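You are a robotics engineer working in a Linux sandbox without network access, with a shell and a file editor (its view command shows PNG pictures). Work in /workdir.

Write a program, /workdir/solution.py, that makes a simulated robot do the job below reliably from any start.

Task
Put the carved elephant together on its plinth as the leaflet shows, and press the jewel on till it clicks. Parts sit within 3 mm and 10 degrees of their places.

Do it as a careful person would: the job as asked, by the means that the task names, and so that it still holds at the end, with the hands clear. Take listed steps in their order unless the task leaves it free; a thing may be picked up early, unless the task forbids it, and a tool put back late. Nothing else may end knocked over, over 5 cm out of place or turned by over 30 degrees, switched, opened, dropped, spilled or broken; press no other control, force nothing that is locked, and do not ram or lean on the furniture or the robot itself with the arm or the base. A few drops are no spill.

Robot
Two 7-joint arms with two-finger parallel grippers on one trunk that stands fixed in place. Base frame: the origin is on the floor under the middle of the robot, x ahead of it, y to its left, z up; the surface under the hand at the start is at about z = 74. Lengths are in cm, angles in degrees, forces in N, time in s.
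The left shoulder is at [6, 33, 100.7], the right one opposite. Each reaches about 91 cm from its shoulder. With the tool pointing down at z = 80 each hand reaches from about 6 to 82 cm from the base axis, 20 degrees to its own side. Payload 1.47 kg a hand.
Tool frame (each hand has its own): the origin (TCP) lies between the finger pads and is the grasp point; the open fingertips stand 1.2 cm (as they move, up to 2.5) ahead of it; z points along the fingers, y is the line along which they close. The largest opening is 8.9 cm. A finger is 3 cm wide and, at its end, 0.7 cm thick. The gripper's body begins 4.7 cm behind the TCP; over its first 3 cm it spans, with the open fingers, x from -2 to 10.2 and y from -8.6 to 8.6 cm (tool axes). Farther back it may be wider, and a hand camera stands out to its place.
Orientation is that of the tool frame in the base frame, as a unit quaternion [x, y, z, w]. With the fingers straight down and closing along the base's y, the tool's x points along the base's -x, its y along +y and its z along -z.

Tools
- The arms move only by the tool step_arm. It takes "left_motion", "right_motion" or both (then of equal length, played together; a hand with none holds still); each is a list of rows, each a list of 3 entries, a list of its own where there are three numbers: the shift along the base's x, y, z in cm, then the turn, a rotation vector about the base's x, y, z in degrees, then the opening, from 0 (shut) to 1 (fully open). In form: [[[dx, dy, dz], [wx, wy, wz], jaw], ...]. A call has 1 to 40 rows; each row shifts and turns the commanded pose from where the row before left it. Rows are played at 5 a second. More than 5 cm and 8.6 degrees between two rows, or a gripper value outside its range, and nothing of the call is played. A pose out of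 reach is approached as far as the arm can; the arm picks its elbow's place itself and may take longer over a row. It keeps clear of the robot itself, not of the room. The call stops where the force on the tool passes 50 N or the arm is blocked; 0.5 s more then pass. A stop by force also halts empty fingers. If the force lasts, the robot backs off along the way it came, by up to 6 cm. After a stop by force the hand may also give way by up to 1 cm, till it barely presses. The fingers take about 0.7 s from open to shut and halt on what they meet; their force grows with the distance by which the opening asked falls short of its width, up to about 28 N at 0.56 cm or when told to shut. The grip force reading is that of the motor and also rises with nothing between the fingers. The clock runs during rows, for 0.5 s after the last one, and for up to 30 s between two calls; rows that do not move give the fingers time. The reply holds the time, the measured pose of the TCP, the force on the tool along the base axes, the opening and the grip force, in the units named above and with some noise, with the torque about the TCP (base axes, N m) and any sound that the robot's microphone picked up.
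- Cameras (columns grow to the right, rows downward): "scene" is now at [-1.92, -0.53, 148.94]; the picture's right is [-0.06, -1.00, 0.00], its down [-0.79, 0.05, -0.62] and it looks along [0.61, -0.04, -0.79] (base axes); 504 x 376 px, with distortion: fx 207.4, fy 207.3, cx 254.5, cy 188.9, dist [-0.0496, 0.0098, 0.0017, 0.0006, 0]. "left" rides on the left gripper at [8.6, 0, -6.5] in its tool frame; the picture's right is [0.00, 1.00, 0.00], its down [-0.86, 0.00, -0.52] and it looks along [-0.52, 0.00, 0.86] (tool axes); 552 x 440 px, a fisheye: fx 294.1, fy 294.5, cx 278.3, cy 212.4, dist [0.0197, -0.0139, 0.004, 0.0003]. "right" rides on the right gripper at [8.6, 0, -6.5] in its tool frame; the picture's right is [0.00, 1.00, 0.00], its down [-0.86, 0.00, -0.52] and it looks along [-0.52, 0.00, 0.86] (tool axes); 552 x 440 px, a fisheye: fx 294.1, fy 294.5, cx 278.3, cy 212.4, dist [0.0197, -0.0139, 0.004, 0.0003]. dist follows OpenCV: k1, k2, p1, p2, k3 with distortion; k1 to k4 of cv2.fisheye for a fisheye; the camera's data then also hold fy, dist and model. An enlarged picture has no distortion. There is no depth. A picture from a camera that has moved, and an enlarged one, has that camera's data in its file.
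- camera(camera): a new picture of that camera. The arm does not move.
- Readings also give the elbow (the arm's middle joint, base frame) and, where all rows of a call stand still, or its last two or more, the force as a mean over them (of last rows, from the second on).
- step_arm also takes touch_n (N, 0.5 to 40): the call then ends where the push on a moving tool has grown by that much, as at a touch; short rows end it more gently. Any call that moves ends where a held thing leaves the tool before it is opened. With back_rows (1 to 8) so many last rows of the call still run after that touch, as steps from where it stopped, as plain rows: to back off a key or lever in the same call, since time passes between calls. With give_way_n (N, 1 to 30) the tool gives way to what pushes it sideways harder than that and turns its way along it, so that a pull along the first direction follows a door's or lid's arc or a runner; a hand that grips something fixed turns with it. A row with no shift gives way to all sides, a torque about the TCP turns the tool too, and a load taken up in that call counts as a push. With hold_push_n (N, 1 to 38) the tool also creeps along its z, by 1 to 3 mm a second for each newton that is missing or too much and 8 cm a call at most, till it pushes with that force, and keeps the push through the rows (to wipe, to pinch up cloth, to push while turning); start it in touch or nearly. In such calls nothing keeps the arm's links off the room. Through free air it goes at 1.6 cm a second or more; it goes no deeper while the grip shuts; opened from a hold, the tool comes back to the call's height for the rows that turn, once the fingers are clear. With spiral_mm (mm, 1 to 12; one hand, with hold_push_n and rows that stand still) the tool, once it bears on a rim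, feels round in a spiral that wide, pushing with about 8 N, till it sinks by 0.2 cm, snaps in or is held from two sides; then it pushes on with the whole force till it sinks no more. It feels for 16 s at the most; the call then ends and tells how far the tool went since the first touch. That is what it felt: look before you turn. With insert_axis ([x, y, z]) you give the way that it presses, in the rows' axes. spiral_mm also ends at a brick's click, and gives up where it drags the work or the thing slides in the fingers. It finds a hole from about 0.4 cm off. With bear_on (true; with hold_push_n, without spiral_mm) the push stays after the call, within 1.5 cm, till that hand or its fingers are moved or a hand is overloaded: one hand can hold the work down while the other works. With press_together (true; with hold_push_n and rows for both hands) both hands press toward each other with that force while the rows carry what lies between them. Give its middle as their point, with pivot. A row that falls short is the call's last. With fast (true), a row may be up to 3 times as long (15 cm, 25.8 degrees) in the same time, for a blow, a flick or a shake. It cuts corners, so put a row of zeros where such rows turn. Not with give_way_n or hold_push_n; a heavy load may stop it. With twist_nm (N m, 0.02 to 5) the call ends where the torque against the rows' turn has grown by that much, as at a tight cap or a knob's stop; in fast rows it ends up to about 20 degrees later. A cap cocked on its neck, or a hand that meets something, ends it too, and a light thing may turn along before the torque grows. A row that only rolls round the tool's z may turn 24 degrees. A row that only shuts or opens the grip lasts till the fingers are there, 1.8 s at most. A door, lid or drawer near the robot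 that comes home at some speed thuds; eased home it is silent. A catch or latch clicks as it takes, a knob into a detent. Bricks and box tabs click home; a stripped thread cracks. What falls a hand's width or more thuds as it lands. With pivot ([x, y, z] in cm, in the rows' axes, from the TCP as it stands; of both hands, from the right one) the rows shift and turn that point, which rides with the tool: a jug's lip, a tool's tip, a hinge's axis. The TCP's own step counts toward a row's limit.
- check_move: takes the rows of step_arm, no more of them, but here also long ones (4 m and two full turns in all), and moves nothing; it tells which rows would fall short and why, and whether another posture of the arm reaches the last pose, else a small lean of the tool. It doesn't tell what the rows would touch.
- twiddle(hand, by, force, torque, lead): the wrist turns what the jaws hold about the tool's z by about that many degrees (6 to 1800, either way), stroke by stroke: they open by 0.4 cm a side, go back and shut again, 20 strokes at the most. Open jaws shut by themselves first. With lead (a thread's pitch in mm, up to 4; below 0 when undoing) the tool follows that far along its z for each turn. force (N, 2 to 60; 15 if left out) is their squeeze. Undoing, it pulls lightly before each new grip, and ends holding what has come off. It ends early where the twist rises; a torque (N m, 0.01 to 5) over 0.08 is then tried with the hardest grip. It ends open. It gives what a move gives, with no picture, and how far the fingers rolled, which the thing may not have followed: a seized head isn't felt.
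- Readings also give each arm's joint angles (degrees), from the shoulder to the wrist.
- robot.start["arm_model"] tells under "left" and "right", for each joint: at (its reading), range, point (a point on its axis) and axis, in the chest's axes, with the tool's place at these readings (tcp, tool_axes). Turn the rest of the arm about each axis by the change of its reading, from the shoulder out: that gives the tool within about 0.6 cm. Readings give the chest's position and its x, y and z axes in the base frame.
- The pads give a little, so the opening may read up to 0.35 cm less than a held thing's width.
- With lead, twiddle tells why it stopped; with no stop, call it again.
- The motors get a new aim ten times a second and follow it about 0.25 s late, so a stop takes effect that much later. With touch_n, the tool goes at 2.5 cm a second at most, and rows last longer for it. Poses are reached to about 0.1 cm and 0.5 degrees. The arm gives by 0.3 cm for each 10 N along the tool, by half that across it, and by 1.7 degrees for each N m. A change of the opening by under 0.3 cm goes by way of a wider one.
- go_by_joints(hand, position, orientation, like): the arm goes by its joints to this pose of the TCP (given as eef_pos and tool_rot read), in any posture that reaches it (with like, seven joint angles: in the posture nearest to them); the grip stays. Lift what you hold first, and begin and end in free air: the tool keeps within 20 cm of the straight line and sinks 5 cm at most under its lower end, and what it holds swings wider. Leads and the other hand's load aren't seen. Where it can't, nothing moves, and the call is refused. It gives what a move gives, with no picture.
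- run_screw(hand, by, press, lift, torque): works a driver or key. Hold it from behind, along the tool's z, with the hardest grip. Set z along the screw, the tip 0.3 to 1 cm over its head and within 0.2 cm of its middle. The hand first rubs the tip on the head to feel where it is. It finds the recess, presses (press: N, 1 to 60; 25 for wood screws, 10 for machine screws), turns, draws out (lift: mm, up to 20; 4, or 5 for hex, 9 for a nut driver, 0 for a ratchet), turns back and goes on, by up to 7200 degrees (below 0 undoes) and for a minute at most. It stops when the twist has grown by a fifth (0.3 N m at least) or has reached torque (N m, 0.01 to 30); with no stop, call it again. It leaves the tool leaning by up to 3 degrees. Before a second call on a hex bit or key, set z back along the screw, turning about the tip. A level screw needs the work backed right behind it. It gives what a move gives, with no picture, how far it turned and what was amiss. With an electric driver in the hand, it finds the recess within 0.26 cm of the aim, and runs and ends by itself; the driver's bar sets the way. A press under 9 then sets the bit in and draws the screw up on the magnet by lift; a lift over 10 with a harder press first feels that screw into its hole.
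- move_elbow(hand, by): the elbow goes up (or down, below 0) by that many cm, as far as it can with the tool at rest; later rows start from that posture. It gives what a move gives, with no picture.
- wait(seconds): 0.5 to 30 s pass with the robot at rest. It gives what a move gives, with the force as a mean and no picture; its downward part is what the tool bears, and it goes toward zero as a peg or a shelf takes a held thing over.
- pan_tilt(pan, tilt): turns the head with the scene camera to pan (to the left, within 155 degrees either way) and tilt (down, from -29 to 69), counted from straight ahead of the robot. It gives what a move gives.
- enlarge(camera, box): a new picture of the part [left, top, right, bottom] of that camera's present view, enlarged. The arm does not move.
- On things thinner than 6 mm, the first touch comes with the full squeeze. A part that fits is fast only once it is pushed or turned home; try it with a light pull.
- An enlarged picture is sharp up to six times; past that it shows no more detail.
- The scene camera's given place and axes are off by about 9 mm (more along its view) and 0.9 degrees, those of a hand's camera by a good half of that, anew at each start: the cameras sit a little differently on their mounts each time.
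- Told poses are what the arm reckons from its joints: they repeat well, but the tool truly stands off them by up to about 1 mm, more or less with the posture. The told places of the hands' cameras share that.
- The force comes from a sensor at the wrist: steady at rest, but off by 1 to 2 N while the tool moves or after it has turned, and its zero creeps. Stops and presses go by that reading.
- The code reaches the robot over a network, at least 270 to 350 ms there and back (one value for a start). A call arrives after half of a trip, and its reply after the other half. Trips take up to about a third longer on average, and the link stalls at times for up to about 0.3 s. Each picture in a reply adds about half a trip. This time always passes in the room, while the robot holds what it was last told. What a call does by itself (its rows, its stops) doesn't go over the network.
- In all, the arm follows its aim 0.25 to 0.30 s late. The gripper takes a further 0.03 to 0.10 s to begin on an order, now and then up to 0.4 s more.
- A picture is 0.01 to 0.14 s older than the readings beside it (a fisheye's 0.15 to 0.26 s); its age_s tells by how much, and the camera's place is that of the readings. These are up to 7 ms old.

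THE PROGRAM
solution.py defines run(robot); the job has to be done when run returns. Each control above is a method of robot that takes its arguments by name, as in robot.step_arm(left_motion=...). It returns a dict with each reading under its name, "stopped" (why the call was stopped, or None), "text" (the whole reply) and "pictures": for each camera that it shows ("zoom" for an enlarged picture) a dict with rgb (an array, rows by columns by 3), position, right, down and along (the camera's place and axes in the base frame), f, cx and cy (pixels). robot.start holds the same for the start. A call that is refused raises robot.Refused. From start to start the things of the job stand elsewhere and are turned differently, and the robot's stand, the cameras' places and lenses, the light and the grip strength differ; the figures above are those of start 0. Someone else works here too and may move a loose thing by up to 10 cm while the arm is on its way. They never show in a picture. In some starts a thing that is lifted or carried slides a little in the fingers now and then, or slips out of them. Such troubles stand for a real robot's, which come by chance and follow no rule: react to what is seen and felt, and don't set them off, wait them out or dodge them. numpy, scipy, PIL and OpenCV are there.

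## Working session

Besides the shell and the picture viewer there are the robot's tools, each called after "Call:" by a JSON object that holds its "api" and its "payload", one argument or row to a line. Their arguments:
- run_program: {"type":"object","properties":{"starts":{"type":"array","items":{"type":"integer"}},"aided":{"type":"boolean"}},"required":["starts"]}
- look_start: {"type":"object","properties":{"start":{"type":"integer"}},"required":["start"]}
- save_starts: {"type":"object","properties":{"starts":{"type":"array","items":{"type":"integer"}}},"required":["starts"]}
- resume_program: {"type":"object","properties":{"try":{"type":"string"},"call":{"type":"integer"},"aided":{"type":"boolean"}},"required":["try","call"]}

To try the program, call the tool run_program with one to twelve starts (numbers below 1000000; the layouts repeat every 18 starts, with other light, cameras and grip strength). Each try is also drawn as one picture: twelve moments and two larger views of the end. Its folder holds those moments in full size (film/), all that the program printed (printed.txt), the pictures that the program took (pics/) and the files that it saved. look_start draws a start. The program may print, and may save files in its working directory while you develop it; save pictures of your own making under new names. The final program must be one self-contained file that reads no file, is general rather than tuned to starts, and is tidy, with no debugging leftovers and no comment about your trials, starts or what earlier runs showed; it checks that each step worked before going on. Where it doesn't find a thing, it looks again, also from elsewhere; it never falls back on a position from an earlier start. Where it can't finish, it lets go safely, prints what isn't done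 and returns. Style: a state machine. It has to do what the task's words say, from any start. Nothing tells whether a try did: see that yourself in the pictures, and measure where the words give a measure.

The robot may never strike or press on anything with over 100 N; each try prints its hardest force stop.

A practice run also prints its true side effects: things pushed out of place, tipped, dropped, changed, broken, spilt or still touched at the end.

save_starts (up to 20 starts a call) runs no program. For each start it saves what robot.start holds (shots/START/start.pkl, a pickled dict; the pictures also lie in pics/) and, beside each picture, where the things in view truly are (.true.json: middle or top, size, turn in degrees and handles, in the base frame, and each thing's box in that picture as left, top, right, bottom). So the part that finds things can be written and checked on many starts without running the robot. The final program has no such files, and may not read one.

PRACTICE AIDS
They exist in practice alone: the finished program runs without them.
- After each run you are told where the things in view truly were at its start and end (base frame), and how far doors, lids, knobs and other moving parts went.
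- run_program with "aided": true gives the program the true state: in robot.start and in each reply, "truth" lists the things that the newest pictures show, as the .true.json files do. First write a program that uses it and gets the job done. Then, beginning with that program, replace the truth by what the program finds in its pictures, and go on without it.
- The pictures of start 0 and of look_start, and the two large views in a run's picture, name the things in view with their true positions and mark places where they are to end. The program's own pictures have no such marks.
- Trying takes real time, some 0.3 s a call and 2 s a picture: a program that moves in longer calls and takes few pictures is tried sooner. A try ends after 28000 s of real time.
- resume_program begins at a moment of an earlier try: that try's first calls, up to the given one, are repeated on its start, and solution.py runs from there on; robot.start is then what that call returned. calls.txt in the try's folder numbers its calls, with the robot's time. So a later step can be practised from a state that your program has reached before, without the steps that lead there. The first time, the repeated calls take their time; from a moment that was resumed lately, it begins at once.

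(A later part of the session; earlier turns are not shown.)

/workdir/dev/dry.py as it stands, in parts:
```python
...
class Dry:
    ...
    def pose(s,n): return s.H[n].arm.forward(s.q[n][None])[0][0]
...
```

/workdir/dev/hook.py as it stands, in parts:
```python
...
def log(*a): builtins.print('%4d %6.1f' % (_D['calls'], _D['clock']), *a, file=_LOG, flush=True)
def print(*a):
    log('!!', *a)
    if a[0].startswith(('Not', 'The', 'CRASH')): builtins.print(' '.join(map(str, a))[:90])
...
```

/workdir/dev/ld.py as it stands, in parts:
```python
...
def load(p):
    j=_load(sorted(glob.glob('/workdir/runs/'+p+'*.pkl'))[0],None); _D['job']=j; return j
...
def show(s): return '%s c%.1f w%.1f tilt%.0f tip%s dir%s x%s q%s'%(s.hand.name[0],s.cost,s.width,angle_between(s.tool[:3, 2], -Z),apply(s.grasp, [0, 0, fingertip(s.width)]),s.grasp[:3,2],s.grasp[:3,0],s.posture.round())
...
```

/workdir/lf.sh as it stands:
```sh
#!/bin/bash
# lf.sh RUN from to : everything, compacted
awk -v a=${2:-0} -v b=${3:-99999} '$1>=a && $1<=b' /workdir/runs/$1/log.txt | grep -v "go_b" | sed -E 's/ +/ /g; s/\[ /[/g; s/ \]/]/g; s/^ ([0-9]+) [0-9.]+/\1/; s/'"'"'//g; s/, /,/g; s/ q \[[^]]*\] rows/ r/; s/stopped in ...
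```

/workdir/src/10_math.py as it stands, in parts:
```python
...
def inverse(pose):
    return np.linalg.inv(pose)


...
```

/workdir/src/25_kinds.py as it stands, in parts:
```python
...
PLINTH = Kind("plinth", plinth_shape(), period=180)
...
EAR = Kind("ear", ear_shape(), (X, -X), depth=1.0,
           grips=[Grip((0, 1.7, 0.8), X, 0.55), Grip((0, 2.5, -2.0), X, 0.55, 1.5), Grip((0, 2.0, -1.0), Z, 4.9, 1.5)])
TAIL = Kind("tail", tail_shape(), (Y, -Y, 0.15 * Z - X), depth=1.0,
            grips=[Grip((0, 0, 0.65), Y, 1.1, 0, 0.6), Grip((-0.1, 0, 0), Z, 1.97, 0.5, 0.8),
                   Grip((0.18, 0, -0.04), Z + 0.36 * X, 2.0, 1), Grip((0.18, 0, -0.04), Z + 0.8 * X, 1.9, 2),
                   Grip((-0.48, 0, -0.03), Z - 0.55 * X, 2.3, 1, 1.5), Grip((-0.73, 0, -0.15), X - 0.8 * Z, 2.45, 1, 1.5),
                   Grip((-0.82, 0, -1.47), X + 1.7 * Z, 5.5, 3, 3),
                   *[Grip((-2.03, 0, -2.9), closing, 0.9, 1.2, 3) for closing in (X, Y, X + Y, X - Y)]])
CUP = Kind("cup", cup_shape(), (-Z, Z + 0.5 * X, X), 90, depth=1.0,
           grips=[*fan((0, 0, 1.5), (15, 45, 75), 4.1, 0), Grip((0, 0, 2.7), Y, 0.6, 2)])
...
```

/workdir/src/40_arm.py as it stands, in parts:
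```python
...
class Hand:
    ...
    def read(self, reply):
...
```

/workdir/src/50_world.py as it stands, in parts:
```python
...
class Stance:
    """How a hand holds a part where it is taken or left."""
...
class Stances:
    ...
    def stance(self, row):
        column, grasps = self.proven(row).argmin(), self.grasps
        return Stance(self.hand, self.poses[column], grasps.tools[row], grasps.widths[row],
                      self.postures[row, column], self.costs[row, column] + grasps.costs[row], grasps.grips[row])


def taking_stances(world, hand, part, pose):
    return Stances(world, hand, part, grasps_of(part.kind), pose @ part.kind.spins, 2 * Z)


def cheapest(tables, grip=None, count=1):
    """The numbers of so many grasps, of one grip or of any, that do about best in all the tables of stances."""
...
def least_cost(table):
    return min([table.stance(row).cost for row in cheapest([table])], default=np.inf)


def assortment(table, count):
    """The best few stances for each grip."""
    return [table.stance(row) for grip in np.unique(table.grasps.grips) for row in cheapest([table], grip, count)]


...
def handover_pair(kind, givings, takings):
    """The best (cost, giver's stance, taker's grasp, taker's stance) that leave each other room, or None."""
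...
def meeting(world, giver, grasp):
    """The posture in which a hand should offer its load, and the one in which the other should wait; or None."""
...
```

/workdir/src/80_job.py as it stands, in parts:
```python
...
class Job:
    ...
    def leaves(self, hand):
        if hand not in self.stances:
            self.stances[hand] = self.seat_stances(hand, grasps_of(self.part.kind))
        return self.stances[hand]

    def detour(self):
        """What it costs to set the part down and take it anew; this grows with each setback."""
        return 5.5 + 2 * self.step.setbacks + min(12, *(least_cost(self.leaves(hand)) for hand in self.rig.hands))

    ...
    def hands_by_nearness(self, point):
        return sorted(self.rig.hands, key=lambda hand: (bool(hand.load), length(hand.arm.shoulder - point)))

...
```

```bash
cd /workdir && grep -n -A14 "def tail_shape\|def ear_shape" src/20_models.py; grep -n "RUMP\|EAR_SLOT" src/20_models.py; cat dev/picks.py; python3 dev/picks.py 028 tail
```

```text
83:def ear_shape():
84-    half, crown, pit, chin, cheek = 0.24, (1.42, 1.47), (0.91, 0), (1.24, -0.21), (1.49, -0.96)
85-    return Shape(
86-        ("red", post((0, half, 0.45), (-0.78, half, 0.45), (-1.00, 0.14, 0.34))),
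87-        ("red", plate(half, (-0.53, 0), (-0.56, 0.61), (0.41, 1.19), crown, pit)),
88-        ("red", plate(half, pit, crown, chin)),
89-        ("red", plate(half, chin, crown, cheek)),
90-        ("red", plate(half, crown, (2.47, 1.37), (3.41, 0.68), (3.77, -0.47), (3.47, -1.87), (2.74, -3.07),
91-                      (2.20, -3.45), (1.89, -3.44), (1.46, -2.94), cheek)))
92-
93-
94:def tail_shape():
95-    return Shape(
96-        ("red", post((0, 0.30, 0.29), (-0.74, 0.30, 0.29), (-0.97, 0.18, 0.17))),
97-        ("red", post((0, 0.55, 0.54), (0.89, 0.55, 0.54))),
98-        *tube("red", (-0.35, 0.60, 0.33), (-0.93, 0.62, 0.36), (-1.49, 0.25, 0.35), (-1.83, -0.37, 0.32),
99-              (-1.93, -1.14, 0.28), (-1.94, -1.98, 0.30), (-2.04, -2.80, 0.45), (-2.11, -3.23, 0.42),
100-              (-2.17, -3.68, 0.20), (-2.19, -3.82, 0.08)))
101-
102-
103-def cup_shape():
104-    petal = np.vstack([lathe((z, r), count=12) + x * X for z, r, x in
105-                       ((0, 0.31, 0.90), (0.43, 0.43, 1.38), (1.06, 0.55, 1.55), (1.95, 0.54, 1.55),
106-                        (CUP_TOP, 0.51, 1.55))])
107-    return Shape(
108-        ("pale", lathe((0, 1.19), (1.20, 1.85), (CUP_TOP, 1.80))),
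15:RUMP = np.array([-4.40, 0, 5.20])
16:EAR_SLOT = np.array([-0.40, 0.90, HEAD_TOP])
47:        ("gold", lathe((-2, 0.82), (-0.13, 0.81), (0, 0.75)) + RUMP),
48:        ("hole", square_hole(0, 0.34, 0.34) + RUMP),
73:        *mirrored("hole", square_hole(0, 0.29, 0.49) + EAR_SLOT),
import sys,glob,re
run,kind=sys.argv[1:3]
for d in sorted(glob.glob(f'/workdir/runs/{run}_start{sys.argv[3] if len(sys.argv)>3 else "*"}')):
    L=open(d+'/log.txt').read().split('\n'); st=None; out=[]; state=step=''; te=''
    for l in L:
        m=re.match(r'\s*(\d+)\s+[\d.]+ ([A-Z_]{4,}) (.*?) \(real',l)
        if m:
            state,step=m[2],m[3]
            if kind in step:
                if state in('PICK','HAND_OVER'): out.append(f"\n {m[1]} {state[0]} {st} te{te}")
                if state in('SET_DOWN','RELEASE','MEND'): out.append(state[:3])
            continue
        if kind not in step: continue
        if 'true-est' in l: te=re.search(r'true-est (\[.*?\])',l)[1]
        if 'stance' in l: st=re.search(r'stance (.*) q \[',l)[1].replace('right','r').replace('left','l').replace('cost ','c').replace('tilt ','t').replace(' tip','').replace(' dir','')
        if state in('PICK','HAND_OVER') and 'step' in l:
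            if 'stopped' in l: out.append('T')
            if 'rows 2 ' in l and 'touch' in prev: out.append('w'+re.search(r' w (\S+)',l)[1])
        if 'step' in l: prev=l if 'rows 1 ' not in l else prev if 'prev' in dir() else l
        if '!!' in l and 'neither' not in l and 'Not done' not in l and 'no place' not in l: out.append('!'+l.split()[0]+' '+l.split(': ')[-1][4:30])
    s=' '.join(out); s=re.sub(r'\[ +','[',s); s=re.sub(r' +\]',']',s); s=re.sub(r'(?<!\n) +',' ',s); s=re.sub(r'\b0\.(\d)',r'.\1',s); s=re.sub(r'-?0\.(?!\d)','0',s); s=re.sub('(SET )+','SET ',s)
    if s: print(d.split('start')[1],s)
55 !645 part is not where it was !678 part is not where it was 
 700 P r c4.8 t24 [1.2 .05 -.41] [.32 .94 -.11] te[-.02 .01 -.06] SET 
 730 P r c4.1 t7 [-1.51 .22 -1.12] [-.09 .99 -.12] te[-.05 0 -.08] 
 741 H l c5.8 t45 [-1.04 0 1.31] [-.71 0 -.71] te[-.04 0 0] !766 tail slipped out of the fi
56 
 622 P r c4.6 t9 [1.15 -.27 -.81] [.09 -.99 -.07] te[.1 -.01 .03] !627 fingers did not get hold o 
 644 P r c4.4 t10 [1.15 -.27 -.81] [.09 -.99 -.07] te[.11 0 -.01] !649 fingers did not get hold o 
 666 P r c4.5 t10 [1.15 -.27 -.81] [.09 -.99 -.07] te[.12 -.08 .01] !671 fingers did not get hold o 
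 688 P r c5.0 t9 [1.15 -.27 -.81] [.09 -.99 -.07] te[.16 -.05 -.01] !693 fingers did not get hold o 
 710 P r c5.1 t7 [1.07 -.45 -.76] [-.12 -.99 .09] te[.09 -.06 -.02] !715 fingers did not get hold o 
 732 P r c5.9 t8 [1.15 -.27 -.81] [.09 -.99 -.07] te[.13 -.09 .01] !737 fingers did not get hold o 
 756 P r c5.7 t10 [1.15 -.27 -.81] [.09 -.99 -.07] te[.04 -.06 .03] !761 fingers did not get hold o
57 
 692 P r c2.8 t26 [-1.1 .27 0] [-.5 -.87 0] te[.05 .03 .08] SET 
 718 P l c4.8 t6 [1.07 -.45 -.76] [-.12 -.99 .09] te[.04 .07 .03] !723 fingers did not get hold o 
 738 P l c5.7 t7 [1.07 -.45 -.76] [-.12 -.99 .09] te[-.04 -.02 .08] !743 fingers did not get hold o 
 758 P l c4.7 t7 [1.07 -.45 -.76] [-.12 -.99 .09] te[-.07 .01 .15] !763 fingers did not get hold o 
 778 P l c5.3 t7 [1.07 -.45 -.76] [-.12 -.99 .09] te[-.07 -.08 .12] !783 fingers did not get hold o 
 802 P r c3.2 t4 [-1.38 -.3 -.96] [-.07 -.99 -.09] te[-.07 .06 .08] 
 814 H l c7.5 t60 [-.32 .15 -1.76] [.83 .25 -.49] te[-.01 -.03 .01] REL
59 
 243 P r c1.8 t4 [.5 .41 0] [0 1. 0] te[.07 .14 .09] T SET 
 734 P l c4.6 t4 [1.09 .4 -.77] [-.09 .99 .07] te[-.02 0 .06] !739 fingers did not get hold o !755 part is not where it was 
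 775 P l c4.7 t5 [1.09 .4 -.77] [-.09 .99 .07] te[.04 .09 .03] !780 fingers did not get hold o 
 800 P l c4.8 t4 [1.09 .4 -.77] [-.09 .99 .07] te[.08 .04 .07] !805 fingers did not get hold o 
 825 P l c4.8 t4 [1.08 .54 -.76] [-.09 .99 .07] te[.04 .08 .08] !830 fingers did not get hold o 
 850 P l c5.9 t4 [1.09 .4 -.77] [-.09 .99 .07] te[-.02 .1 .08] !855 fingers did not get hold o
64 
 700 P r c2.4 t14 [.5 .27 0] [0 1. 0] te[.01 -.06 -.04] SET 
 725 P l c4.7 t5 [1.09 .4 -.77] [-.09 .99 .07] te[-.05 .03 -.06] !730 fingers did not get hold o 
 745 P l c4.6 t4 [1.09 .4 -.77] [-.09 .99 .07] te[-.02 0 -.14] !750 fingers did not get hold o 
 765 P l c4.6 t5 [1.09 .4 -.77] [-.09 .99 .07] te[.05 .04 -.15] !770 fingers did not get hold o 
 785 P l c4.7 t5 [1.09 .4 -.77] [-.09 .99 .07] te[.08 .05 -.17] !790 fingers did not get hold o 
 805 P l c4.8 t5 [1.09 .4 -.77] [-.09 .99 .07] te[.08 .06 -.16] !810 fingers did not get hold o 
 825 P l c5.1 t5 [1.09 .4 -.77] [-.09 .99 .07] te[.03 .1 -.18] !830 fingers did not get hold o
68 !642 part is not where it was !669 part is not where it was !701 part is not where it was
```

```bash
cd /workdir && for r in 019 020 021 025; do python3 dev/picks.py $r tail | grep -v "^[0-9]* *$" | cut -c1-110; done | head -60; ./lf.sh 028_start68 625 730 | head -50
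```

```text
 683 P r c8.8 t45 [-2.03 -.51 -3.85] [0 .71 -.71] te[.01 -.06 -.13] T w0.79 SET 
 708 P l c4.6 t4 [-2.03 .25 -2.8] [0 1. 0] te[.08 -.09 -.16] w0.92 
 714 H r c3.4 t15 [-.68 0 .44] [-.26 0 -.97] te[.11 -.06 -.16] !717 tail slipped out of the fi
 587 P r c5.0 t4 [.6 .38 -.04] [0 1. 0] te[-.06 .05 -.01] w2.01 
 593 H l c3.8 t15 [-2.94 0 -3.66] [.26 0 -.97] te[.01 .05 -.08] !595 tail slipped out of the fi 
 610 P l c5.3 t4 [.6 .38 -.04] [0 1. 0] te[.11 -.02 .04] w2.01 
 616 H r c3.7 t15 [-2.94 0 -3.66] [.26 0 -.97] te[.02 .02 .03] w0.81 REL
 626 P r c11.8 t15 [-2.03 -.04 -3.93] [0 .97 -.26] te[.17 -.22 .14] T T w0.0 !631 fingers did not get hold o 
 653 P r c4.9 t4 [-2.03 .25 -2.8] [0 1. 0] te[.1 -.18 .1] w0.88 
 659 H l c4.4 t15 [-.68 0 .44] [-.26 0 -.97] te[.01 -.13 .19] w1.12 SET SET
 622 P r c3.2 t5 [-1.4 -.29 -.98] [-.07 -.99 -.09] te[.02 .11 -.08] w2.39 
 633 H l c8.0 t90 [-1.33 .9 -1.17] [.01 1. 0] te[.05 .23 -.05] w5.47 !652 ound no way there; nothing !661 ound
 618 P r c2.8 t2 [1.11 -.49 -.38] [-.08 -1. .03] te[0 .01 -.14] w1.96 
 624 H l c5.0 t0 [-3.06 0 -3.5] [0 0 -1.] te[-.07 .05 -.17] w0.76 REL
 643 P r c5.2 t4 [-.82 .41 -.7] [0 1. 0] te[-.02 -.02 -.08] w2.56 
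 656 H l c3.1 t30 [-1.03 0 .93] [-.5 0 -.87] te[.11 .03 -.06] w1.08 REL
 605 P r c5.1 t15 [-.82 -.13 -1.2] [0 -.97 -.26] te[.01 -.03 .01] T T w2.6 !613 part has shifted in the fi 
 627 H l c8.0 t90 [-1.7 .61 -.95] [.01 1. 0] te[1.06 -.3 -1.93] !636 part has shifted in the fi SET !663 part 
 680 P r c5.4 t4 [-.82 -.41 -.7] [0 -1. 0] te[.03 -.06 -.01] T w2.45 
 693 H l c7.9 t90 [-1.7 1.51 -.95] [.01 1. 0] te[-.01 -.04 -.07] w5.49 REL
 663 P r c2.3 t55 [-1.13 .59 0] [-.87 -.5 0] te[.03 -.16 -.05] T w1.85 SET 
 691 P l c5.1 t15 [-.82 -.13 -1.2] [0 -.97 -.26] te[-.01 -.01 -.09] T w1.12 !696 fingers did not get hold o 
 712 P l c5.2 t3 [-2.03 -.41 -2.9] [0 -1. 0] te[-.05 .01 -.22] T w0.29 !717 fingers did not get hold o !729 pa
 249 P r c1.8 t4 [.5 .41 0] [0 1. 0] te[-.04 .01 -.04] w2.0 SET 
 652 P l c6.2 t31 [-2.03 -.16 -1.8] [0 .87 .5] te[-.02 -.03 -.05] T !654 fingers met something on t 
 674 P l c6.3 t31 [-2.03 -.16 -1.8] [0 .87 .5] te[-.02 -.04 -.05] T !676 fingers met something on t 
 696 P l c6.2 t31 [-2.03 -.16 -1.8] [0 .87 .5] te[-.03 -.04 -.06] T !698 fingers met something on t 
 718 P l c6.3 t31 [-2.03 -.16 -1.8] [0 .87 .5] te[-.01 -.04 -.06] T !720 fingers met something on t 
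 740 P l c6.3 t31 [-2.03 -.16 -1.8] [0 .87 .5] te[-.03 -.05 -.06] T !742 fingers met something on t 
 762 P l c6.3 t31 [-2.03 -.16 -1.8] [0 .87 .5] te[-.01 -.06 -.06] T !764 fingers met something on t
 603 P r c2.7 t10 [.41 .42 0] [-.26 .97 0] te[.01 .01 -.02] T w1.87 
 611 H l c6.2 t15 [-2.87 0 -3.75] [.26 0 -.97] te[.01 .04 .06] w0.79 SET 
 643 P l c3.2 t5 [-1.4 -.29 -.98] [-.07 -.99 -.09] te[.11 -.08 -.02] T w2.41 
 651 H r c3.2 t30 [1.03 0 .93] [.5 0 -.87] te[.08 -.08 -.09] w1.12 REL
 657 P r c8.4 t29 [1.17 .19 -.39] [.4 -.9 -.14] te[-.06 -.01 -.04] T !659 fingers met something on t 
 681 P r c8.6 t29 [1.17 .19 -.39] [.4 -.9 -.14] te[-.06 -.01 -.05] T !683 fingers met something on t 
 705 P r c8.4 t29 [1.17 .19 -.39] [.4 -.9 -.14] te[-.04 -.02 -.05] T !707 fingers met something on t 
 729 P r c8.6 t29 [1.17 .19 -.39] [.4 -.9 -.14] te[-.06 -.01 -.06] T !731 fingers met something on t 
 753 P r c8.8 t29 [1.17 .19 -.39] [.4 -.9 -.14] te[-.06 -.01 -.04] T !755 fingers met something on t 
 777 P r c8.1 t29 [1.17 .19 -.39] [.4 -.9 -.14] te[-.04 -.02 -.03] T !779 fingers met something on t 
 801 P r c8.6 t29 [1.17 .19 -.39] [.4 -.9 -.14] te[-.06 0 -.03] T !803 fingers met something on t
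 627 P r c3.9 t6 [-1.4 .25 -.99] [-.09 .99 -.12] te[-.08 -.01 -.01] T w2.39 
 635 H l c3.2 t30 [1.03 0 .93] [.5 0 -.87] te[-.06 -.06 -.02] w1.11 REL
628 fit tail [s,r,r] moved [-.08 .04 -0. .9 -.25 1.76] d.081 sup [.94 1.] true-est [.01 -.03 -.03]
628 PLAN tail 
628 stance right cost .6 tilt 38 tip [.18 1.4 -.62] dir [.24 -.8 -.55]
628 APPROACH tail 
629 step r [67.96 -37.08 80.85] w .0 r 1 
632 fit tail [s,r,r,r] moved [.01 -0. .01 -.08 -.03 -.12] d.071 sup [.94 1.] true-est [.02 -.03 -.03]
632 DRAG tail 
633 step r [63.58 -43.95 81.9] w .0 r 2 
634 step r [64.36 -46.56 78.45] w .0 r 15 {touch_n: 3.5} 
635 step r [64.33 -46.61 77.92] w .0 r 14 {touch_n: 2} TOUCH; the commanded pose now lies on the rows line,as far along as 
636 step r [64.36 -38.62 76.8] w .0 r 32 {hold_push_n: 4,insert_axis: [0,0,-1]} 
637 step r [64.33 -38.63 81.7] w .0 r 9 
637 CHOOSE tail 
637 LOCATE tail 
642 fit tail [s,r,r] moved [-.17 .48 .08 2.98 -4.38 -12.68] d.071 sup [.19 1.] true-est [.14 -7.88 -.78]
642 !! tail: the part is not where it was
642 RECOVER tail 
642 SEEK tail 
651 stock tail .93 [66. -48.] MISSING []
651 CHOOSE tail 
651 LOCATE tail 
659 fit tail [s,r,r] moved [-.08 -.01 -.04 1.37 -.2 1.63] d.080 sup [.94 1.] true-est [.02 .04 -.02]
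659 PLAN tail 
659 stance right cost .6 tilt 38 tip [1.4 1.3 .7] dir [.51 -.82 -.25]
659 APPROACH tail 
662 fit tail [s,r,r,r] moved [0. -.02 -.01 .19 -.03 .12] d.076 sup [.93 1.] true-est [.02 .05 -.01]
662 DRAG tail 
663 step r [64.49 -43.97 81.96] w .0 r 2 
664 step r [63.75 -46.67 78.34] w .0 r 15 {touch_n: 3.5} 
665 step r [63.7 -46.7 77.89] w .0 r 12 {touch_n: 2} TOUCH; the commanded pose now lies on the rows line,as far along as 
666 step r [63.74 -38.72 76.82] w .0 r 32 {hold_push_n: 4,insert_axis: [0,0,-1]} 
667 step r [63.72 -38.68 81.7] w .0 r 9 
667 CHOOSE tail 
667 LOCATE tail 
669 fit tail [s,r] moved [.4 .04 .12 -2.32 -2.13 1.11] d.152 sup [.11 1.] true-est [.54 -7.33 -.01]
669 !! tail: the part is not where it was
669 RECOVER tail 
669 SEEK tail 
678 stock tail .94 [67. -47.] MISSING []
678 CHOOSE tail 
678 LOCATE tail 
686 fit tail [s,r,r] moved [-.08 .02 -.03 1.02 -.1 1.28] d.082 sup [.95 1.] true-est [-.02 -.04 -.03]
686 PLAN tail 
686 stance right cost .8 tilt 38 tip [1.39 1.3 .78] dir [.53 -.82 -.21]
686 APPROACH tail 
689 fit tail [s,r,r,r] moved [-.02 .02 -.01 -.02 -.04 -0.] d.067 sup [.95 1.] true-est [-.05 -.05 -.04]
689 DRAG tail 
690 step r [64.7 -43.74 81.92] w .0 r 2 
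691 step r [64.04 -46.44 78.43] w .0 r 15 {touch_n: 3.5} 
692 step r [63.94 -46.44 77.92] w .0 r 13 {touch_n: 2} TOUCH; the commanded pose now lies on the rows line,as far along as 
```

```bash
cd /workdir && cat dev/exp.py; python3 dev/picks.py 028 ear 63;  python3 dev/picks.py 028 ear 76; for r in 019 020 021 025; do python3 dev/picks.py $r ear | grep "w4\|w3\|hold o" | cut -c1-110; done; ./lf.sh 028_start63 545 625
```

```text
def begin(robot):
    """job with a known world: from an earlier run's first CHOOSE pickle of this start if there is one"""
    robot = _Robot(robot); m = re.search(r'start(\d+)', os.getcwd()); S = m[1] if m else START
    fs = sorted(glob.glob('/workdir/runs/*_start%s/s00*_CHOOSE.pkl' % S)); log(os.getcwd(), fs[-1:])
    if fs:
        job = _load(fs[-1], robot); _D['job'] = job; job.rig.act('wait', seconds=.5)
        for h in job.rig.hands: job.rig.follow(h, [REST_POSTURE])
        job.rig.act('pan_tilt', pan=-5, tilt=50)
    else:
        job = Job(robot); job.survey(); job.calibrate()
    return job
def place_for(job, hand, tools, back, gap=1.0):
    """of some tool poses the easiest one clear of the things, with its hover posture"""
    w = job.world; B = gripper_balls([hand.width])
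    ok = np.minimum(w.clearance(carried(shifted(tools, 1.2 * gap * unit(back)), B)), w.clearance(carried(shifted(tools, back), B))) > gap
    tools = tools[ok][np.argsort(length(tools[ok][:, :3, 3] - hand.tool.pose[:3, 3]))[:300]]
    q, c = w.postures(hand, shifted(tools, back), hand.other.balls(), haste=.01); k = c.argmin()
    return (tools[k], q[k]) if np.isfinite(c[k]) else None
def run(robot):
    try: experiment(begin(robot))
    except Exception as e: log(traceback.format_exc()); print("CRASH", repr(e))
63 
 523 P r c2.2 t12 [0 2.97 .71] [0 .26 -.97] te[-.02 -.02 -.04] REL 
 570 P r c1.8 t26 [0 2.87 .78] [0 .5 -.87] te[-.05 .02 -.16] SET !591 part is not where it was 
 607 P l c5.7 t2 [-.27 .8 -1.] [-1. 0 0] te[.12 -.08 -.19] !613 fingers did not get hold o 
 646 P l c5.7 t2 [-.27 .8 -1.] [-1. 0 0] te[.1 -.09 -.15] !652 fingers did not get hold o
76 
 515 P r c2.0 t18 [0 1.59 .4] [0 -.26 -.97] te[.01 .01 -.08] !523 ear slipped out of the fin 
 541 P r c8.9 t39 [-.37 .83 -1.] [.87 -.5 0] te[.1 .09 -.1] !545 fingers did not get hold o 
 563 P r c2.1 t19 [0 1.59 .4] [0 -.26 -.97] te[-.01 .06 -.17] REL 
 617 P r c7.8 t6 [-.05 3.23 -1.] [.97 .26 0] te[.15 .06 -.04] !621 fingers did not get hold o 
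 652 P r c5.5 t1 [.27 2. -1.] [1. 0 0] te[.1 .08 -.13] !656 fingers did not get hold o 
 688 P r c5.4 t0 [.27 2.6 -1.] [1. 0 0] te[.12 .03 -.14] !692 fingers did not get hold o 
 709 P r c5.4 t0 [.27 2.6 -1.] [1. 0 0] te[.13 .14 -.11] !713 fingers did not get hold o
546 fit ear [s,l,r,l,l] moved [-.01 -.07 -.02 .12 .34 -.16] d.046 sup [.8 1.] ref [.88 .89] err [.08 1.92 .67] true-est [-.04 .01 -.1]
546 INSERT left ear 
547 step r [47.71 -.77 91.36] w .52 r 4 
548 step r [47.75 -.75 90.12] w .52 r 17 {touch_n: 4} 
548 VERIFY left ear 
551 fit ear [s,l,r] moved [0. -.01 .05 -.64 .12 .12] d.061 sup [.77 .79] ref [.88 .8] err [.09 .06 .86] true-est [-.13 .01 -.12]
551 RELEASE left ear 
553 step r [47.68 -.72 90.11] w 1.44 r 3 
554 step r [49.48 -1.17 96.87] w 1.44 r 8 
554 INSPECT left ear 
556 fit ear [r,s] moved [.02 -.16 -.04 2.02 .07 .16] d.123 sup [.81 .88] ref [.86 .89] err [.18 -.03 1.56] true-est [-.12 .02 -.29]
556 INSPECT left ear 
556 SEEK left ear 
564 CHOOSE left ear 
564 LOCATE right ear 
566 fit ear [s,r] moved [.04 -0. -.02 -.7 .39 .34] d.091 sup [.83 .89] true-est [-.04 0. -.13]
566 PLAN right ear 
566 stance right cost 1.8 tilt 26 tip [-0. 2.87 .78] dir [-0. .5 -.87]
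566 APPROACH right ear 
567 step r [41.14 -25.1 115.93] w 1.44 r 1 
570 fit ear [s,r,r] moved [-.01 -.02 .03 -.24 .02 -.04] d.073 sup [.83 .89] true-est [-.05 .02 -.16]
570 PICK right ear 
571 step r [42.17 -32.37 86.16] w 1.44 r 2 
572 step r [40.29 -31.9 82.18] w 1.44 r 15 {touch_n: 3.5} 
573 step r [40.26 -31.87 82.1] w .52 r 1 
574 step r [40.32 -31.76 89.06] w .52 r 10 
574 ROUTE right ear 
576 fit ear [r,s] moved [-.04 .02 .05 -.27 .29 -.38] d.058 sup [.79 1.] true-est [-.05 -.06 -.15]
576 stance right cost 1.8 tilt 26 tip [-0. 2.87 .78] dir [-0. .5 -.87]
576 SET_DOWN right ear 
580 step r [47.77 16.59 77.29] w .48 r 20 {touch_n: 3} 
581 step r [47.79 16.59 77.44] w .48 r 1 
582 step r [47.79 16.59 77.42] w 1.4 r 3 
583 step r [43.08 17.78 82.53] w 1.4 r 8 
583 CHOOSE right ear 
583 LOCATE right ear 
585 fit ear [l,r] moved [-.6 .91 -.93 -8.63 14.5 8.2] d.159 sup [.31 .75] true-est [-1.81 -.49 -.78]
585 PLAN right ear 
585 stance right cost 3.5 tilt 9 tip [-.6 1. -1.] dir [-1. 0. -0.]
585 APPROACH right ear 
586 step r [43.08 17.88 82.52] w 5.8 r 1 
591 fit ear [l,r,r] moved [-.91 .13 -.3 1.8 -2.79 -3.73] d.100 sup [.73 1.] true-est [.1 -.12 -.45]
591 !! right ear: the part is not where it was
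591 RECOVER right ear 
591 SEEK right ear 
600 stock ear .90 [49. 13.] MISSING []
600 CHOOSE right ear 
600 LOCATE right ear 
603 fit ear [s,l,r] moved [.38 .12 -.14 .01 4.66 4.09] d.122 sup [.88 1.] true-est [.1 -.11 -.31]
603 PLAN right ear 
603 stance left cost 5.7 tilt 2 tip [-.27 .8 -1.] dir [-1. 0. -0.]
603 APPROACH right ear 
604 step l [41.17 25.04 115.93] w 5.76 r 1 
607 fit ear [s,l,r,l] moved [.04 -.04 .01 -.14 -.42 .41] d.098 sup [.89 1.] true-est [.12 -.08 -.19]
607 PICK right ear 
608 step l [49.07 12.89 81.04] w 5.72 r 2 
609 step l [49. 12.68 76.61] w 5.72 r 15 {touch_n: 3.5} 
610 step l [49.09 12.61 76.82] w 4.48 r 1 
611 step l [49.03 12.64 76.94] w 4.04 r 1 
612 step l [49.07 12.61 76.97] w 3.64 r 1 
613 step l [49.08 12.62 76.99] w 5.76 r 1 
613 !! right ear: the fingers did not get hold of the ear
613 RECOVER right ear 
614 step l [49.01 13.11 83.12] w 5.76 r 10 
614 SEEK right ear 
622 CHOOSE right ear 
622 LOCATE right ear 
625 fit ear [s,l,r] moved [.09 .11 -.11 0. -.78 1.36] d.121 sup [.86 1.] true-est [.13 -.07 -.33]
625 PLAN right ear 
625 !! right ear: neither hand can get at the part
625 RECOVER right ear 
625 SEEK right ear 
```

```bash
cd /workdir && grep -E "^ *(65[2-6]|68[89]|69[0-2]|71[0-3]|61[89]|62[01]|54[2-5]) " runs/028_start76/log.txt | grep -v "fit\|RECOV" | cut -c1-100; ls runs/028_start76 | grep -E "d06[45]|d068" ; grep -E "^ *(51[5-9]|52[0-3]) " runs/028_start76/log.txt | cut -c1-150
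```

```text
 542 1018.7     step r [ 63.62 -20.28  80.39] F [1.1, -0.5, -1.4] w 5.83 q [   6   41   -8   91   49
 543 1022.6     step r [ 63.19 -17.59  76.83] F [0.1, -0.4, -0.1] w 5.83 q [   7   44   -6   92   51
 544 1023.9     step r [ 63.19 -17.6   76.85] F [0.2, -0.5, -0.1] w 5.21 q [   7   44   -6   92   51
 545 1025.2     step r [ 63.19 -17.6   76.85] F [0.2, -0.5, 0.0] w 5.81 q [   7   44   -6   92   51 
 545 1025.2 !! right ear: the fingers did not get hold of the ear
 618 1143.4     step r [ 62.76 -17.72  81.13] F [0.8, 0.1, -0.3] w 5.76 q [ 13  31   4 102 -12  44 1
 619 1147.3     step r [ 63.11 -18.06  76.67] F [-0.1, -0.2, -0.1] w 5.76 q [ 14  36   3 102 -12  39
 620 1148.6     step r [ 63.14 -18.06  76.74] F [-0.5, 0.5, 0.5] w 5.21 q [ 14  36   3 102 -13  39 1
 621 1149.9     step r [ 63.12 -18.1   76.72] F [-0.2, -0.3, 0.1] w 5.76 q [ 14  36   3 102 -12  39 
 621 1149.9 !! right ear: the fingers did not get hold of the ear
 652 1201.1 PICK right ear (real 1980 cpu 320)
 653 1203.2     step r [ 59.49 -18.97  80.85] F [0.9, 0.2, -0.8] w 5.81 q [ 17  27  -3 109   1  44  
 654 1207.1     step r [ 59.61 -18.98  76.38] F [0.1, 0.0, -0.1] w 5.81 q [ 17  32  -3 109   2  38  
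 655 1208.3     step r [ 59.64 -18.97  76.46] F [0.1, 0.0, -0.2] w 5.21 q [ 17  32  -3 109   2  38  
 656 1209.6     step r [ 59.64 -18.97  76.46] F [0.1, 0.0, -0.1] w 5.81 q [ 17  32  -3 109   2  38  
 656 1209.6 !! right ear: the fingers did not get hold of the ear
 688 1264.5 PICK right ear (real 2046 cpu 329)
 689 1266.6     step r [ 56.01 -17.74  80.82] F [1.5, -0.4, -0.7] w 5.83 q [  5  23  13 116  -7  42 
 690 1270.5     step r [ 56.1  -17.71  76.41] F [0.0, -0.1, -0.1] w 5.83 q [  5  28  12 116  -9  36 
 691 1271.8     step r [ 56.1  -17.7   76.43] F [0.0, -0.1, -0.1] w 5.21 q [  5  28  12 116  -9  36 
 692 1273.1     step r [ 56.1  -17.7   76.43] F [-0.1, -0.2, -0.2] w 5.81 q [  5  28  12 116  -9  36
 692 1273.1 !! right ear: the fingers did not get hold of the ear
 710 1296.6     step r [ 55.97 -17.72  80.82] F [-0.9, 0.2, 0.7] w 5.81 q [ 11  22   7 116  -4  41  
 711 1300.5     step r [ 56.04 -17.84  76.52] F [-0.3, -0.1, -0.4] w 5.81 q [ 11  28   6 116  -6  37
 712 1301.8     step r [ 56.05 -17.83  76.54] F [-1.0, -0.4, 1.8] w 5.21 q [ 11  28   6 116  -6  37 
 713 1303.1     step r [ 56.   -17.84  76.49] F [-0.5, -0.1, -0.3] w 5.81 q [ 11  28   6 116  -6  37
 713 1303.1 !! right ear: the fingers did not get hold of the ear
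 713 1303.1 GIVE_UP right ear (real 2081 cpu 332)
d0640_approach_ear.jpg
d0648_locate_ear.jpg
d0652_approach_ear.jpg
d0683_locate_ear.jpg
d0688_approach_ear.jpg
 515  972.7   fit ear ['s', 'r', 'r'] moved [0.03 0.02 0.01 0.11 0.05 0.11] doubt 0.063 sup [0.87 0.95] true-est [ 0.01  0.01 -0.08] yaw 94.0/95 tilt 
 515  972.7 PICK left ear (real 1706 cpu 283)
 516  974.8     step r [ 57.94 -27.73  86.27] F [-0.3, 0.9, -0.1] w 1.49 q [-16   9  21 132  -9  21   8] rows 2  
 517  978.6     step r [ 59.28 -27.63  81.95] F [0.0, 0.0, -0.1] w 1.49 q [-12  17  16 130 -17  16  14] rows 15 {'touch_n': 3.5} 
 518  980.0     step r [ 59.28 -27.63  81.96] F [0.0, 0.0, 0.0] w 0.53 q [-12  17  16 130 -17  16  14] rows 1  
 519  982.9     step r [ 59.31 -27.65  89.01] F [-0.1, -0.3, -0.2] w 0.48 q [-15   8  21 127  -8  27   7] rows 10  
 519  982.9 ROUTE left ear (real 1717 cpu 283)
 521  982.9   fit ear ['r', 's'] moved [ 0.05  0.01 -0.02  0.32 -0.07  0.44] doubt 0.051 sup [0.79 0.77] true-est [ 0.02  0.06 -0.2 ] yaw 95.0/95 tilt
 521  982.9   stance right cost 0.4 tilt 16 tip [-0.01  1.65  0.4 ] dir [-0.   -0.27 -0.96] q [ 36.  24.  -1. 101. -11.  42.  36.]
 521  982.9 CARRY left ear (real 1721 cpu 284)
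 522  986.4     go_b r [ 57.67 -29.41  93.76] F [0.2, 0.4, -0.6] w 0.0 q [  0  10   8 109 -11  60 -48] dq 1  heard: thud
 523  987.4     step r [ 57.67 -29.43  93.72] F [0.6, 0.0, -0.6] w 0.0 q [  0  10   8 110 -11  60 -48] rows 1  stopped in row 1 (right hand): the held
 523  987.4 !! left ear: the ear slipped out of the fingers
 523  987.4 RECOVER left ear (real 1728 cpu 284)
 523  987.4 SEEK left ear (real 1728 cpu 284)
```

```bash
cd /workdir && export OMP_NUM_THREADS=1 OPENBLAS_NUM_THREADS=1; cat > v/t.py <<'E'
exec(open('/workdir/dev/ld.py').read())
for d in sorted(glob.glob('/workdir/runs/02[58]_start*')):
    j=load(d.split('/')[-1]+'/s00*_CHOOSE')
    te=np.array([np.array(x.split(),float) for x in re.findall(r'true-est \[(.*?)\]',open(d+'/log.txt').read())])
    print(d[-11:],j.world.table.pose[:3,3].round(2),j.world.table.pose[2,:2].round(4),np.median(te,0).round(2),[round(t.bottom,2) for t in j.world.things if t.kind in(PLINTH,TAIL,CUP)])
E
python3 v/t.py; grep -n "TABLE_HEIGHT" src/*.py; grep -n -A14 "^def resting_slack" src/*.py; python3 -c "
import json
for s in range(0,18,3):
    T=json.load(open(f'shots/{s}/pics/000_scene.true.json')); print(str(T)[:300])
" | head -3
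```

```text
025_start35 [57.83 -3.5  74.03] [0. 0.] [-0.03 -0.01 -0.05] [np.float64(73.99), np.float64(74.02), np.float64(74.03)]
025_start38 [ 57.78 -13.49  73.99] [-0. -0.] [ 0.    0.01 -0.01] [np.float64(73.97), np.float64(73.99), np.float64(73.98)]
025_start39 [67.72 -3.47 74.15] [0. 0.] [ 0.04 -0.02 -0.18] [np.float64(74.09), np.float64(74.12), np.float64(74.2)]
025_start41 [ 72.79 -13.41  74.05] [ 0. -0.] [-0.02  0.   -0.06] [np.float64(74.0), np.float64(74.05), np.float64(74.06)]
025_start44 [57.8  -3.42 73.96] [-0.  0.] [ 0.03 -0.08  0.01] [np.float64(73.91), np.float64(73.94), np.float64(74.0)]
025_start50 [67.85 -3.55 74.02] [0. 0.] [-0.04  0.02 -0.06] [np.float64(74.0), np.float64(73.95), np.float64(73.97)]
025_start52 [67.84 -3.39 74.04] [0. 0.] [-0.02 -0.04 -0.08] [np.float64(73.99), np.float64(74.04), np.float64(74.06)]
025_start58 [72.83 -3.43 73.96] [0. 0.] [ 0.03 -0.05 -0.02] [np.float64(73.94), np.float64(73.94), np.float64(74.58)]
028_start55 [67.76 -3.5  74.02] [0. 0.] [ 0.02  0.02 -0.07] [np.float64(74.02), np.float64(74.01), np.float64(74.0)]
028_start56 [ 57.78 -13.45  73.99] [-0.  0.] [ 0.06  0.02 -0.04] [np.float64(73.98), np.float64(73.95), np.float64(73.96)]
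028_start57 [67.86 -3.5  73.94] [ 0. -0.] [-0.03  0.02  0.04] [np.float64(73.88), np.float64(73.9), np.float64(73.98)]
028_start59 [ 72.84 -13.51  73.87] [ 0. -0.] [0.02 0.1  0.08] [np.float64(73.83), np.float64(73.88), np.float64(73.87)]
028_start63 [ 57.79 -13.44  74.03] [0. 0.] [-0.01 -0.02 -0.08] [np.float64(73.97), np.float64(74.0), np.float64(75.77)]
028_start64 [67.77 -3.52 74.07] [0. 0.] [ 0.02  0.02 -0.12] [np.float64(74.04), np.float64(74.02), np.float64(73.95)]
028_start68 [67.82 -3.56 74.  ] [ 0. -0.] [-0.01  0.03 -0.03] [np.float64(73.95), np.float64(73.97), np.float64(73.98)]
028_start76 [72.81 -3.66 73.98] [ 0. -0.] [ 0.03  0.07 -0.05] [np.float64(73.97), np.float64(73.99), np.float64(73.94)]
src/20_models.py:18:TABLE_HEIGHT = 74.0
src/35_search.py:117:    if thing.kind.grips and thing.bottom < TABLE_HEIGHT - 0.7:
src/35_search.py:124:    if leaning < resting or thing.bottom < TABLE_HEIGHT - 0.7:
src/70_eyes.py:178:        ahead = LEAFLET.places(np.array([75, -5, TABLE_HEIGHT]), (25, 25, 0))
src/70_eyes.py:191:        table.local = shift(*table.pose[:2, 3], TABLE_HEIGHT) @ turn(Z, heading(table.pose))
src/35_search.py:82:def resting_slack(thing, along=1.0, yaw=10.0):
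src/35_search.py-83-    """Slack for a loose thing.  Unless it stands upright or lies in its holder it may be leaning on something."""
src/35_search.py-84-    if thing.parent and thing.parent.kind in BERTHS:
src/35_search.py-85-        _, berths, play = BERTHS[thing.parent.kind]
src/35_search.py-86-        return Slack(thing, play, min(berths, key=lambda berth: length(berth[:3, 3] - thing.local[:3, 3])))
src/35_search.py-87-    axis, is_round = thing.pose[:3, 2], thing.kind.period == ROUND
src/35_search.py-88-    if angle_between(axis, Z) < 2:
src/35_search.py-89-        deviations = along, along, 0.02, 0.1, 0.1, 0.01 if is_round else yaw
src/35_search.py-90-    else:
src/35_search.py-91-        deviations = along, along, 0.25, 0.01 if is_round else 6.0, 6.0, yaw
src/35_search.py-92-    frame = shift(*thing.centre) @ turn(Z, np.degrees(np.arctan2(axis[1], axis[0])))
src/35_search.py-93-    return Slack(thing, deviations, frame=inverse(thing.pose) @ frame)
src/35_search.py-94-
src/35_search.py-95-
src/35_search.py-96-def leaning_slack(thing):
{'time_s': 0.0, 'things': [{'name': 'oval plinth', 'centre': [60.6, -2.1, 74.9], 'size': [18.0, 10.0, 1.8], 'yaw': -1.0, 'tilt': 0, 'foot_top_z': [74.0, 75.8], 'box': [235, 166, 256, 197]}, {'name': 'elephant leg', 'centre': [55.6, 11.7, 77.2], 'size': [2.5, 2.5, 6.5], 'yaw': 141.0, 'tilt': 0, 'foot
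{'time_s': 0.0, 'things': [{'name': 'oval plinth', 'centre': [66.9, -4.1, 74.9], 'size': [18.0, 10.0, 1.8], 'yaw': 61.0, 'tilt': 0, 'foot_top_z': [74.0, 75.8], 'box': [216, 146, 266, 175]}, {'name': 'elephant leg', 'centre': [82.0, 28.9, 77.2], 'size': [2.5, 2.5, 6.5], 'yaw': 116.0, 'tilt': 0, 'foot
{'time_s': 0.0, 'things': [{'name': 'oval plinth', 'centre': [46.3, -4.0, 74.9], 'size': [18.0, 10.0, 1.8], 'yaw': 177.0, 'tilt': 0, 'foot_top_z': [74.0, 75.8], 'box': [246, 177, 272, 217]}, {'name': 'elephant leg', 'centre': [41.1, 10.7, 77.2], 'size': [2.5, 2.5, 6.5], 'yaw': -137.0, 'tilt': 0, 'fo
```

```bash
cd /workdir && sed -n 96,163p src/35_search.py; grep -n -B1 -A22 "^class Slack" src/30_vision.py; python3 - <<'E'
import json,glob
for s in range(18):
    T=json.load(open(f'/workdir/shots/{s}/pics/000_scene.true.json'))
    print(s,[(t['size'],t['tilt'],t['foot_top_z']) for t in T['things'] if 'tail' in t['name']], [(t['size']) for t in T['things'] if 'elephant ear' in t['name']][:1])
E
```

```text
def leaning_slack(thing):
    """Slack for a part that may have come to rest on or against another."""
    return Slack(thing, (0.7, 0.7, 0.4, 10, 10, 10), frame=inverse(thing.pose) @ shift(*thing.centre))


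def overlap(thing, others):
    """How deep a thing sticks in the others."""
    skin = apply(thing.pose, np.vstack([thing.shape.skin, [piece.mean(0) for piece in thing.shape.pieces]]))
    return -min([0] + [other.shape.distance(apply(inverse(other.pose), skin), 0.1).min() for other in others])


def settle(views, group, scene):
    """Fits a loose thing with what rides on it: at rest, or leaning if that is much better.  Tells how well it fits."""
    thing = group[0]

    def fitted(slack):
        match(views, group, [slack], scene, 1.5 * thing.kind.step)
        score, share = support(views, thing, scene)
        return score * min(1, 0.55 + share)

    resting = fitted(resting_slack(thing))
    if thing.kind.grips and thing.bottom < TABLE_HEIGHT - 0.7:
        return 0.0
    if resting > 0.72 or not thing.kind.grips:
        return resting
    level, middle = thing.local, thing.centre
    leaning = fitted(leaning_slack(thing)) - 0.08
    change = thing.local @ inverse(level)
    if leaning < resting or thing.bottom < TABLE_HEIGHT - 0.7:
        thing.local = level
    elif angle_between(change[:3, 2], Z) < 7:
        thing.local = shift(*thing.centre[:2], middle[2]) @ turn(Z, heading(change)) @ shifted(level, -middle)
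        fitted(resting_slack(thing))
    return max(resting, leaning)


def search(views, kind, poses, places, known, count=1, enough=0.55, riders=(), phantoms=()):
    """Up to so many things that the views show in about one of the poses, shifted to one of the places.

    The known things begin with the table.  Riders, each (kind, local pose), are what stands on the sought thing.
    A thing needs more support at the place of a phantom, which was seen there before and then was not.
    """
    centres = places + apply(poses[0], kind.shape.centre)
    margins = np.array([view.margin(view.project(centres)) for view in views])
    guesses = []
    for number, view in enumerate(views):
        share = places[(margins.argmax(0) == number) & (margins.max(0) > 0)]
        if len(share):
            guesses += Finder(view, kind, known, share.mean(0)).guesses(poses, share)
    tried = {}
    for guess, pose in sorted(guesses, key=lambda g: -g[0]):
        thing = Thing(kind, pose)
        if len(tried) == 4 + 3 * count or guess < 0.25:
            break
        rivals = [score for other, score in tried.items() if length(thing.centre - other.centre) < 2]
        if len(rivals) < 4 and max(rivals, default=0) < 0.8 and overlap(thing, known) < 1.2:
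            seeing = [view for view in views if view.contains(view.project(thing.centre), -20)]
            group = [thing] + [Thing(*rider, thing) for rider in riders]
            tried[thing] = settle(seeing, group, known + group)
            tried[thing] -= 0.12 * sum(other.kind is kind and length(other.centre - thing.centre) < 1.5
                                       for other in phantoms)
    found = []
    for thing in sorted(tried, key=tried.get, reverse=True):
        if tried[thing] > enough and overlap(thing, known + found) < 0.4:
            found.append(thing)
    return found[:count]


170-
171:class Slack:
172-    """How far a frame may be from a given local pose: six deviations, in the axes of `frame`."""
173-
174-    def __init__(self, thing, deviations, local=None, frame=np.eye(4)):
175-        self.thing, self.frame = thing, frame
176-        self.deviations = np.repeat(deviations, 3) if len(deviations) == 2 else np.array(deviations)
177-        self.rest = (thing.local if local is None else local) @ frame
178-
179-    def offset(self):
180-        return twist(inverse(self.rest) @ self.thing.local @ self.frame)
181-
182-    def move(self, six):
183-        self.thing.local = self.thing.local @ self.frame @ untwist(six) @ inverse(self.frame)
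184-
185-
186-def sensitivity(view, thing, outline, slacks):
187-    """By how many pixels each sample moves across its edge for each freedom of the slacks."""
188-    camera, carrying_lens = view.chain(view.lens)
189-    carrying_thing = view.chain(thing)[1]
190-    seen = apply(inverse(camera), outline.points)
191-    lean = -(outline.normals * seen[:, :2]).sum(1) / seen[:, 2]
192-    pull = np.column_stack([outline.normals, lean]) * view.focal / seen[:, 2:] @ camera[:3, :3].T
193-    table = np.zeros((len(pull), len(slacks), 6))
0 [([3.1, 1.1, 4.9], 90, [73.8, 75.2])] [[0.5, 4.4, 5.2]]
1 [([3.1, 1.1, 4.9], 90, [73.8, 75.2])] [[0.5, 4.4, 5.2]]
2 [([3.1, 1.1, 4.9], 90, [73.8, 75.2])] [[0.5, 4.4, 5.2]]
3 [([3.1, 1.1, 4.9], 90, [73.8, 75.2])] [[0.5, 4.4, 5.2]]
4 [([3.1, 1.1, 4.9], 100, [73.2, 77.1])] [[0.5, 4.4, 5.2]]
5 [([3.1, 1.1, 4.9], 90, [73.8, 75.2])] [[0.5, 4.4, 5.2]]
6 [([3.1, 1.1, 4.9], 90, [73.8, 75.2])] [[0.5, 4.4, 5.2]]
7 [([3.1, 1.1, 4.9], 90, [73.8, 75.2])] [[0.5, 4.4, 5.2]]
8 [([3.1, 1.1, 4.9], 90, [73.8, 75.2])] [[0.5, 4.4, 5.2]]
9 [([3.1, 1.1, 4.9], 77, [74.2, 76.3])] [[0.5, 4.4, 5.2]]
10 [([3.1, 1.1, 4.9], 105, [74.0, 76.3])] [[0.5, 4.4, 5.2]]
11 [([3.1, 1.1, 4.9], 90, [73.8, 75.2])] [[0.5, 4.4, 5.2]]
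12 [([3.1, 1.1, 4.9], 90, [73.8, 75.2])] [[0.5, 4.4, 5.2]]
13 [([3.1, 1.1, 4.9], 90, [73.8, 75.2])] [[0.5, 4.4, 5.2]]
14 [([3.1, 1.1, 4.9], 90, [73.8, 75.2])] [[0.5, 4.4, 5.2]]
15 [([3.1, 1.1, 4.9], 90, [73.8, 75.2])] [[0.5, 4.4, 5.2]]
16 [([3.1, 1.1, 4.9], 90, [73.8, 75.2])] [[0.5, 4.4, 5.2]]
17 [([3.1, 1.1, 4.9], 90, [73.8, 75.2])] [[0.5, 4.4, 5.2]]
```

```bash
cd /workdir && export OMP_NUM_THREADS=1 OPENBLAS_NUM_THREADS=1; cat > v/t.py <<'E'
exec(open('/workdir/dev/ld.py').read())
j=load('028_start63/s0566_PLAN')
hands=j.hands_by_nearness(j.part.centre)
takes={h:taking_stances(j.world,h,j.part,j.part.pose) for h in hands}
for h in hands:
    L=j.leaves(h)
    print(h.name,least_cost(L),least_cost(takes[h]))
    for row in cheapest([L,takes[h]]):
        print('  direct',show(takes[h].stance(row)),'\n   ',show(L.stance(row)))
    p=handover_pair(EAR,assortment(takes[h],12),assortment(j.leaves(h.other),30))
    if p: print('pair',p[0],show(p[1]),show(p[3]))
j=load('028_start63/s0576_SET'); h=j.hand; part=j.part
held = Stance(h, part.pose, inverse(part.local), h.width, h.posture)
p=handover_pair(part.kind, [held], assortment(j.leaves(h.other), 30)); print(p and (p[0],show(p[3]),meeting(j.world,h,p[2])), j.detour())
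print(show(held))
E
python3 v/t.py
```

```text
right 1.5940976028556872 1.8104374976822983
  direct r c1.8 w0.6 tilt26 tip[-0.    2.87  0.78] dir[-0.    0.5  -0.87] x[ 0.   -0.87 -0.5 ] q[-17.  10.  16. 130.   4.  66.  12.] 
    r c1.9 w0.6 tilt30 tip[-0.    2.87  0.78] dir[-0.    0.5  -0.87] x[ 0.   -0.87 -0.5 ] q[ 18.  13.  22. 119. -49.  36. -96.]
left 1.5513123106184248 6.412953355545475
  direct l c6.4 w0.6 tilt19 tip[-0.    3.31 -2.84] dir[ 0.   -0.26 -0.97] x[ 0.   -0.97  0.26] q[ 64.  54.   4.  70. -24.  47.  66.] 
    l c3.6 w0.6 tilt15 tip[-0.    3.31 -2.84] dir[ 0.   -0.26 -0.97] x[ 0.   -0.97  0.26] q[  20.   46.   20.   67.   -8.   82. -150.]
None 7.051312310618425
r c0.0 w0.5 tilt26 tip[-0.02  2.87  0.72] dir[ 0.    0.5  -0.87] x[ 0.01 -0.87 -0.5 ] q[-18.   2.  17. 126.   6.  77.  12.]
```

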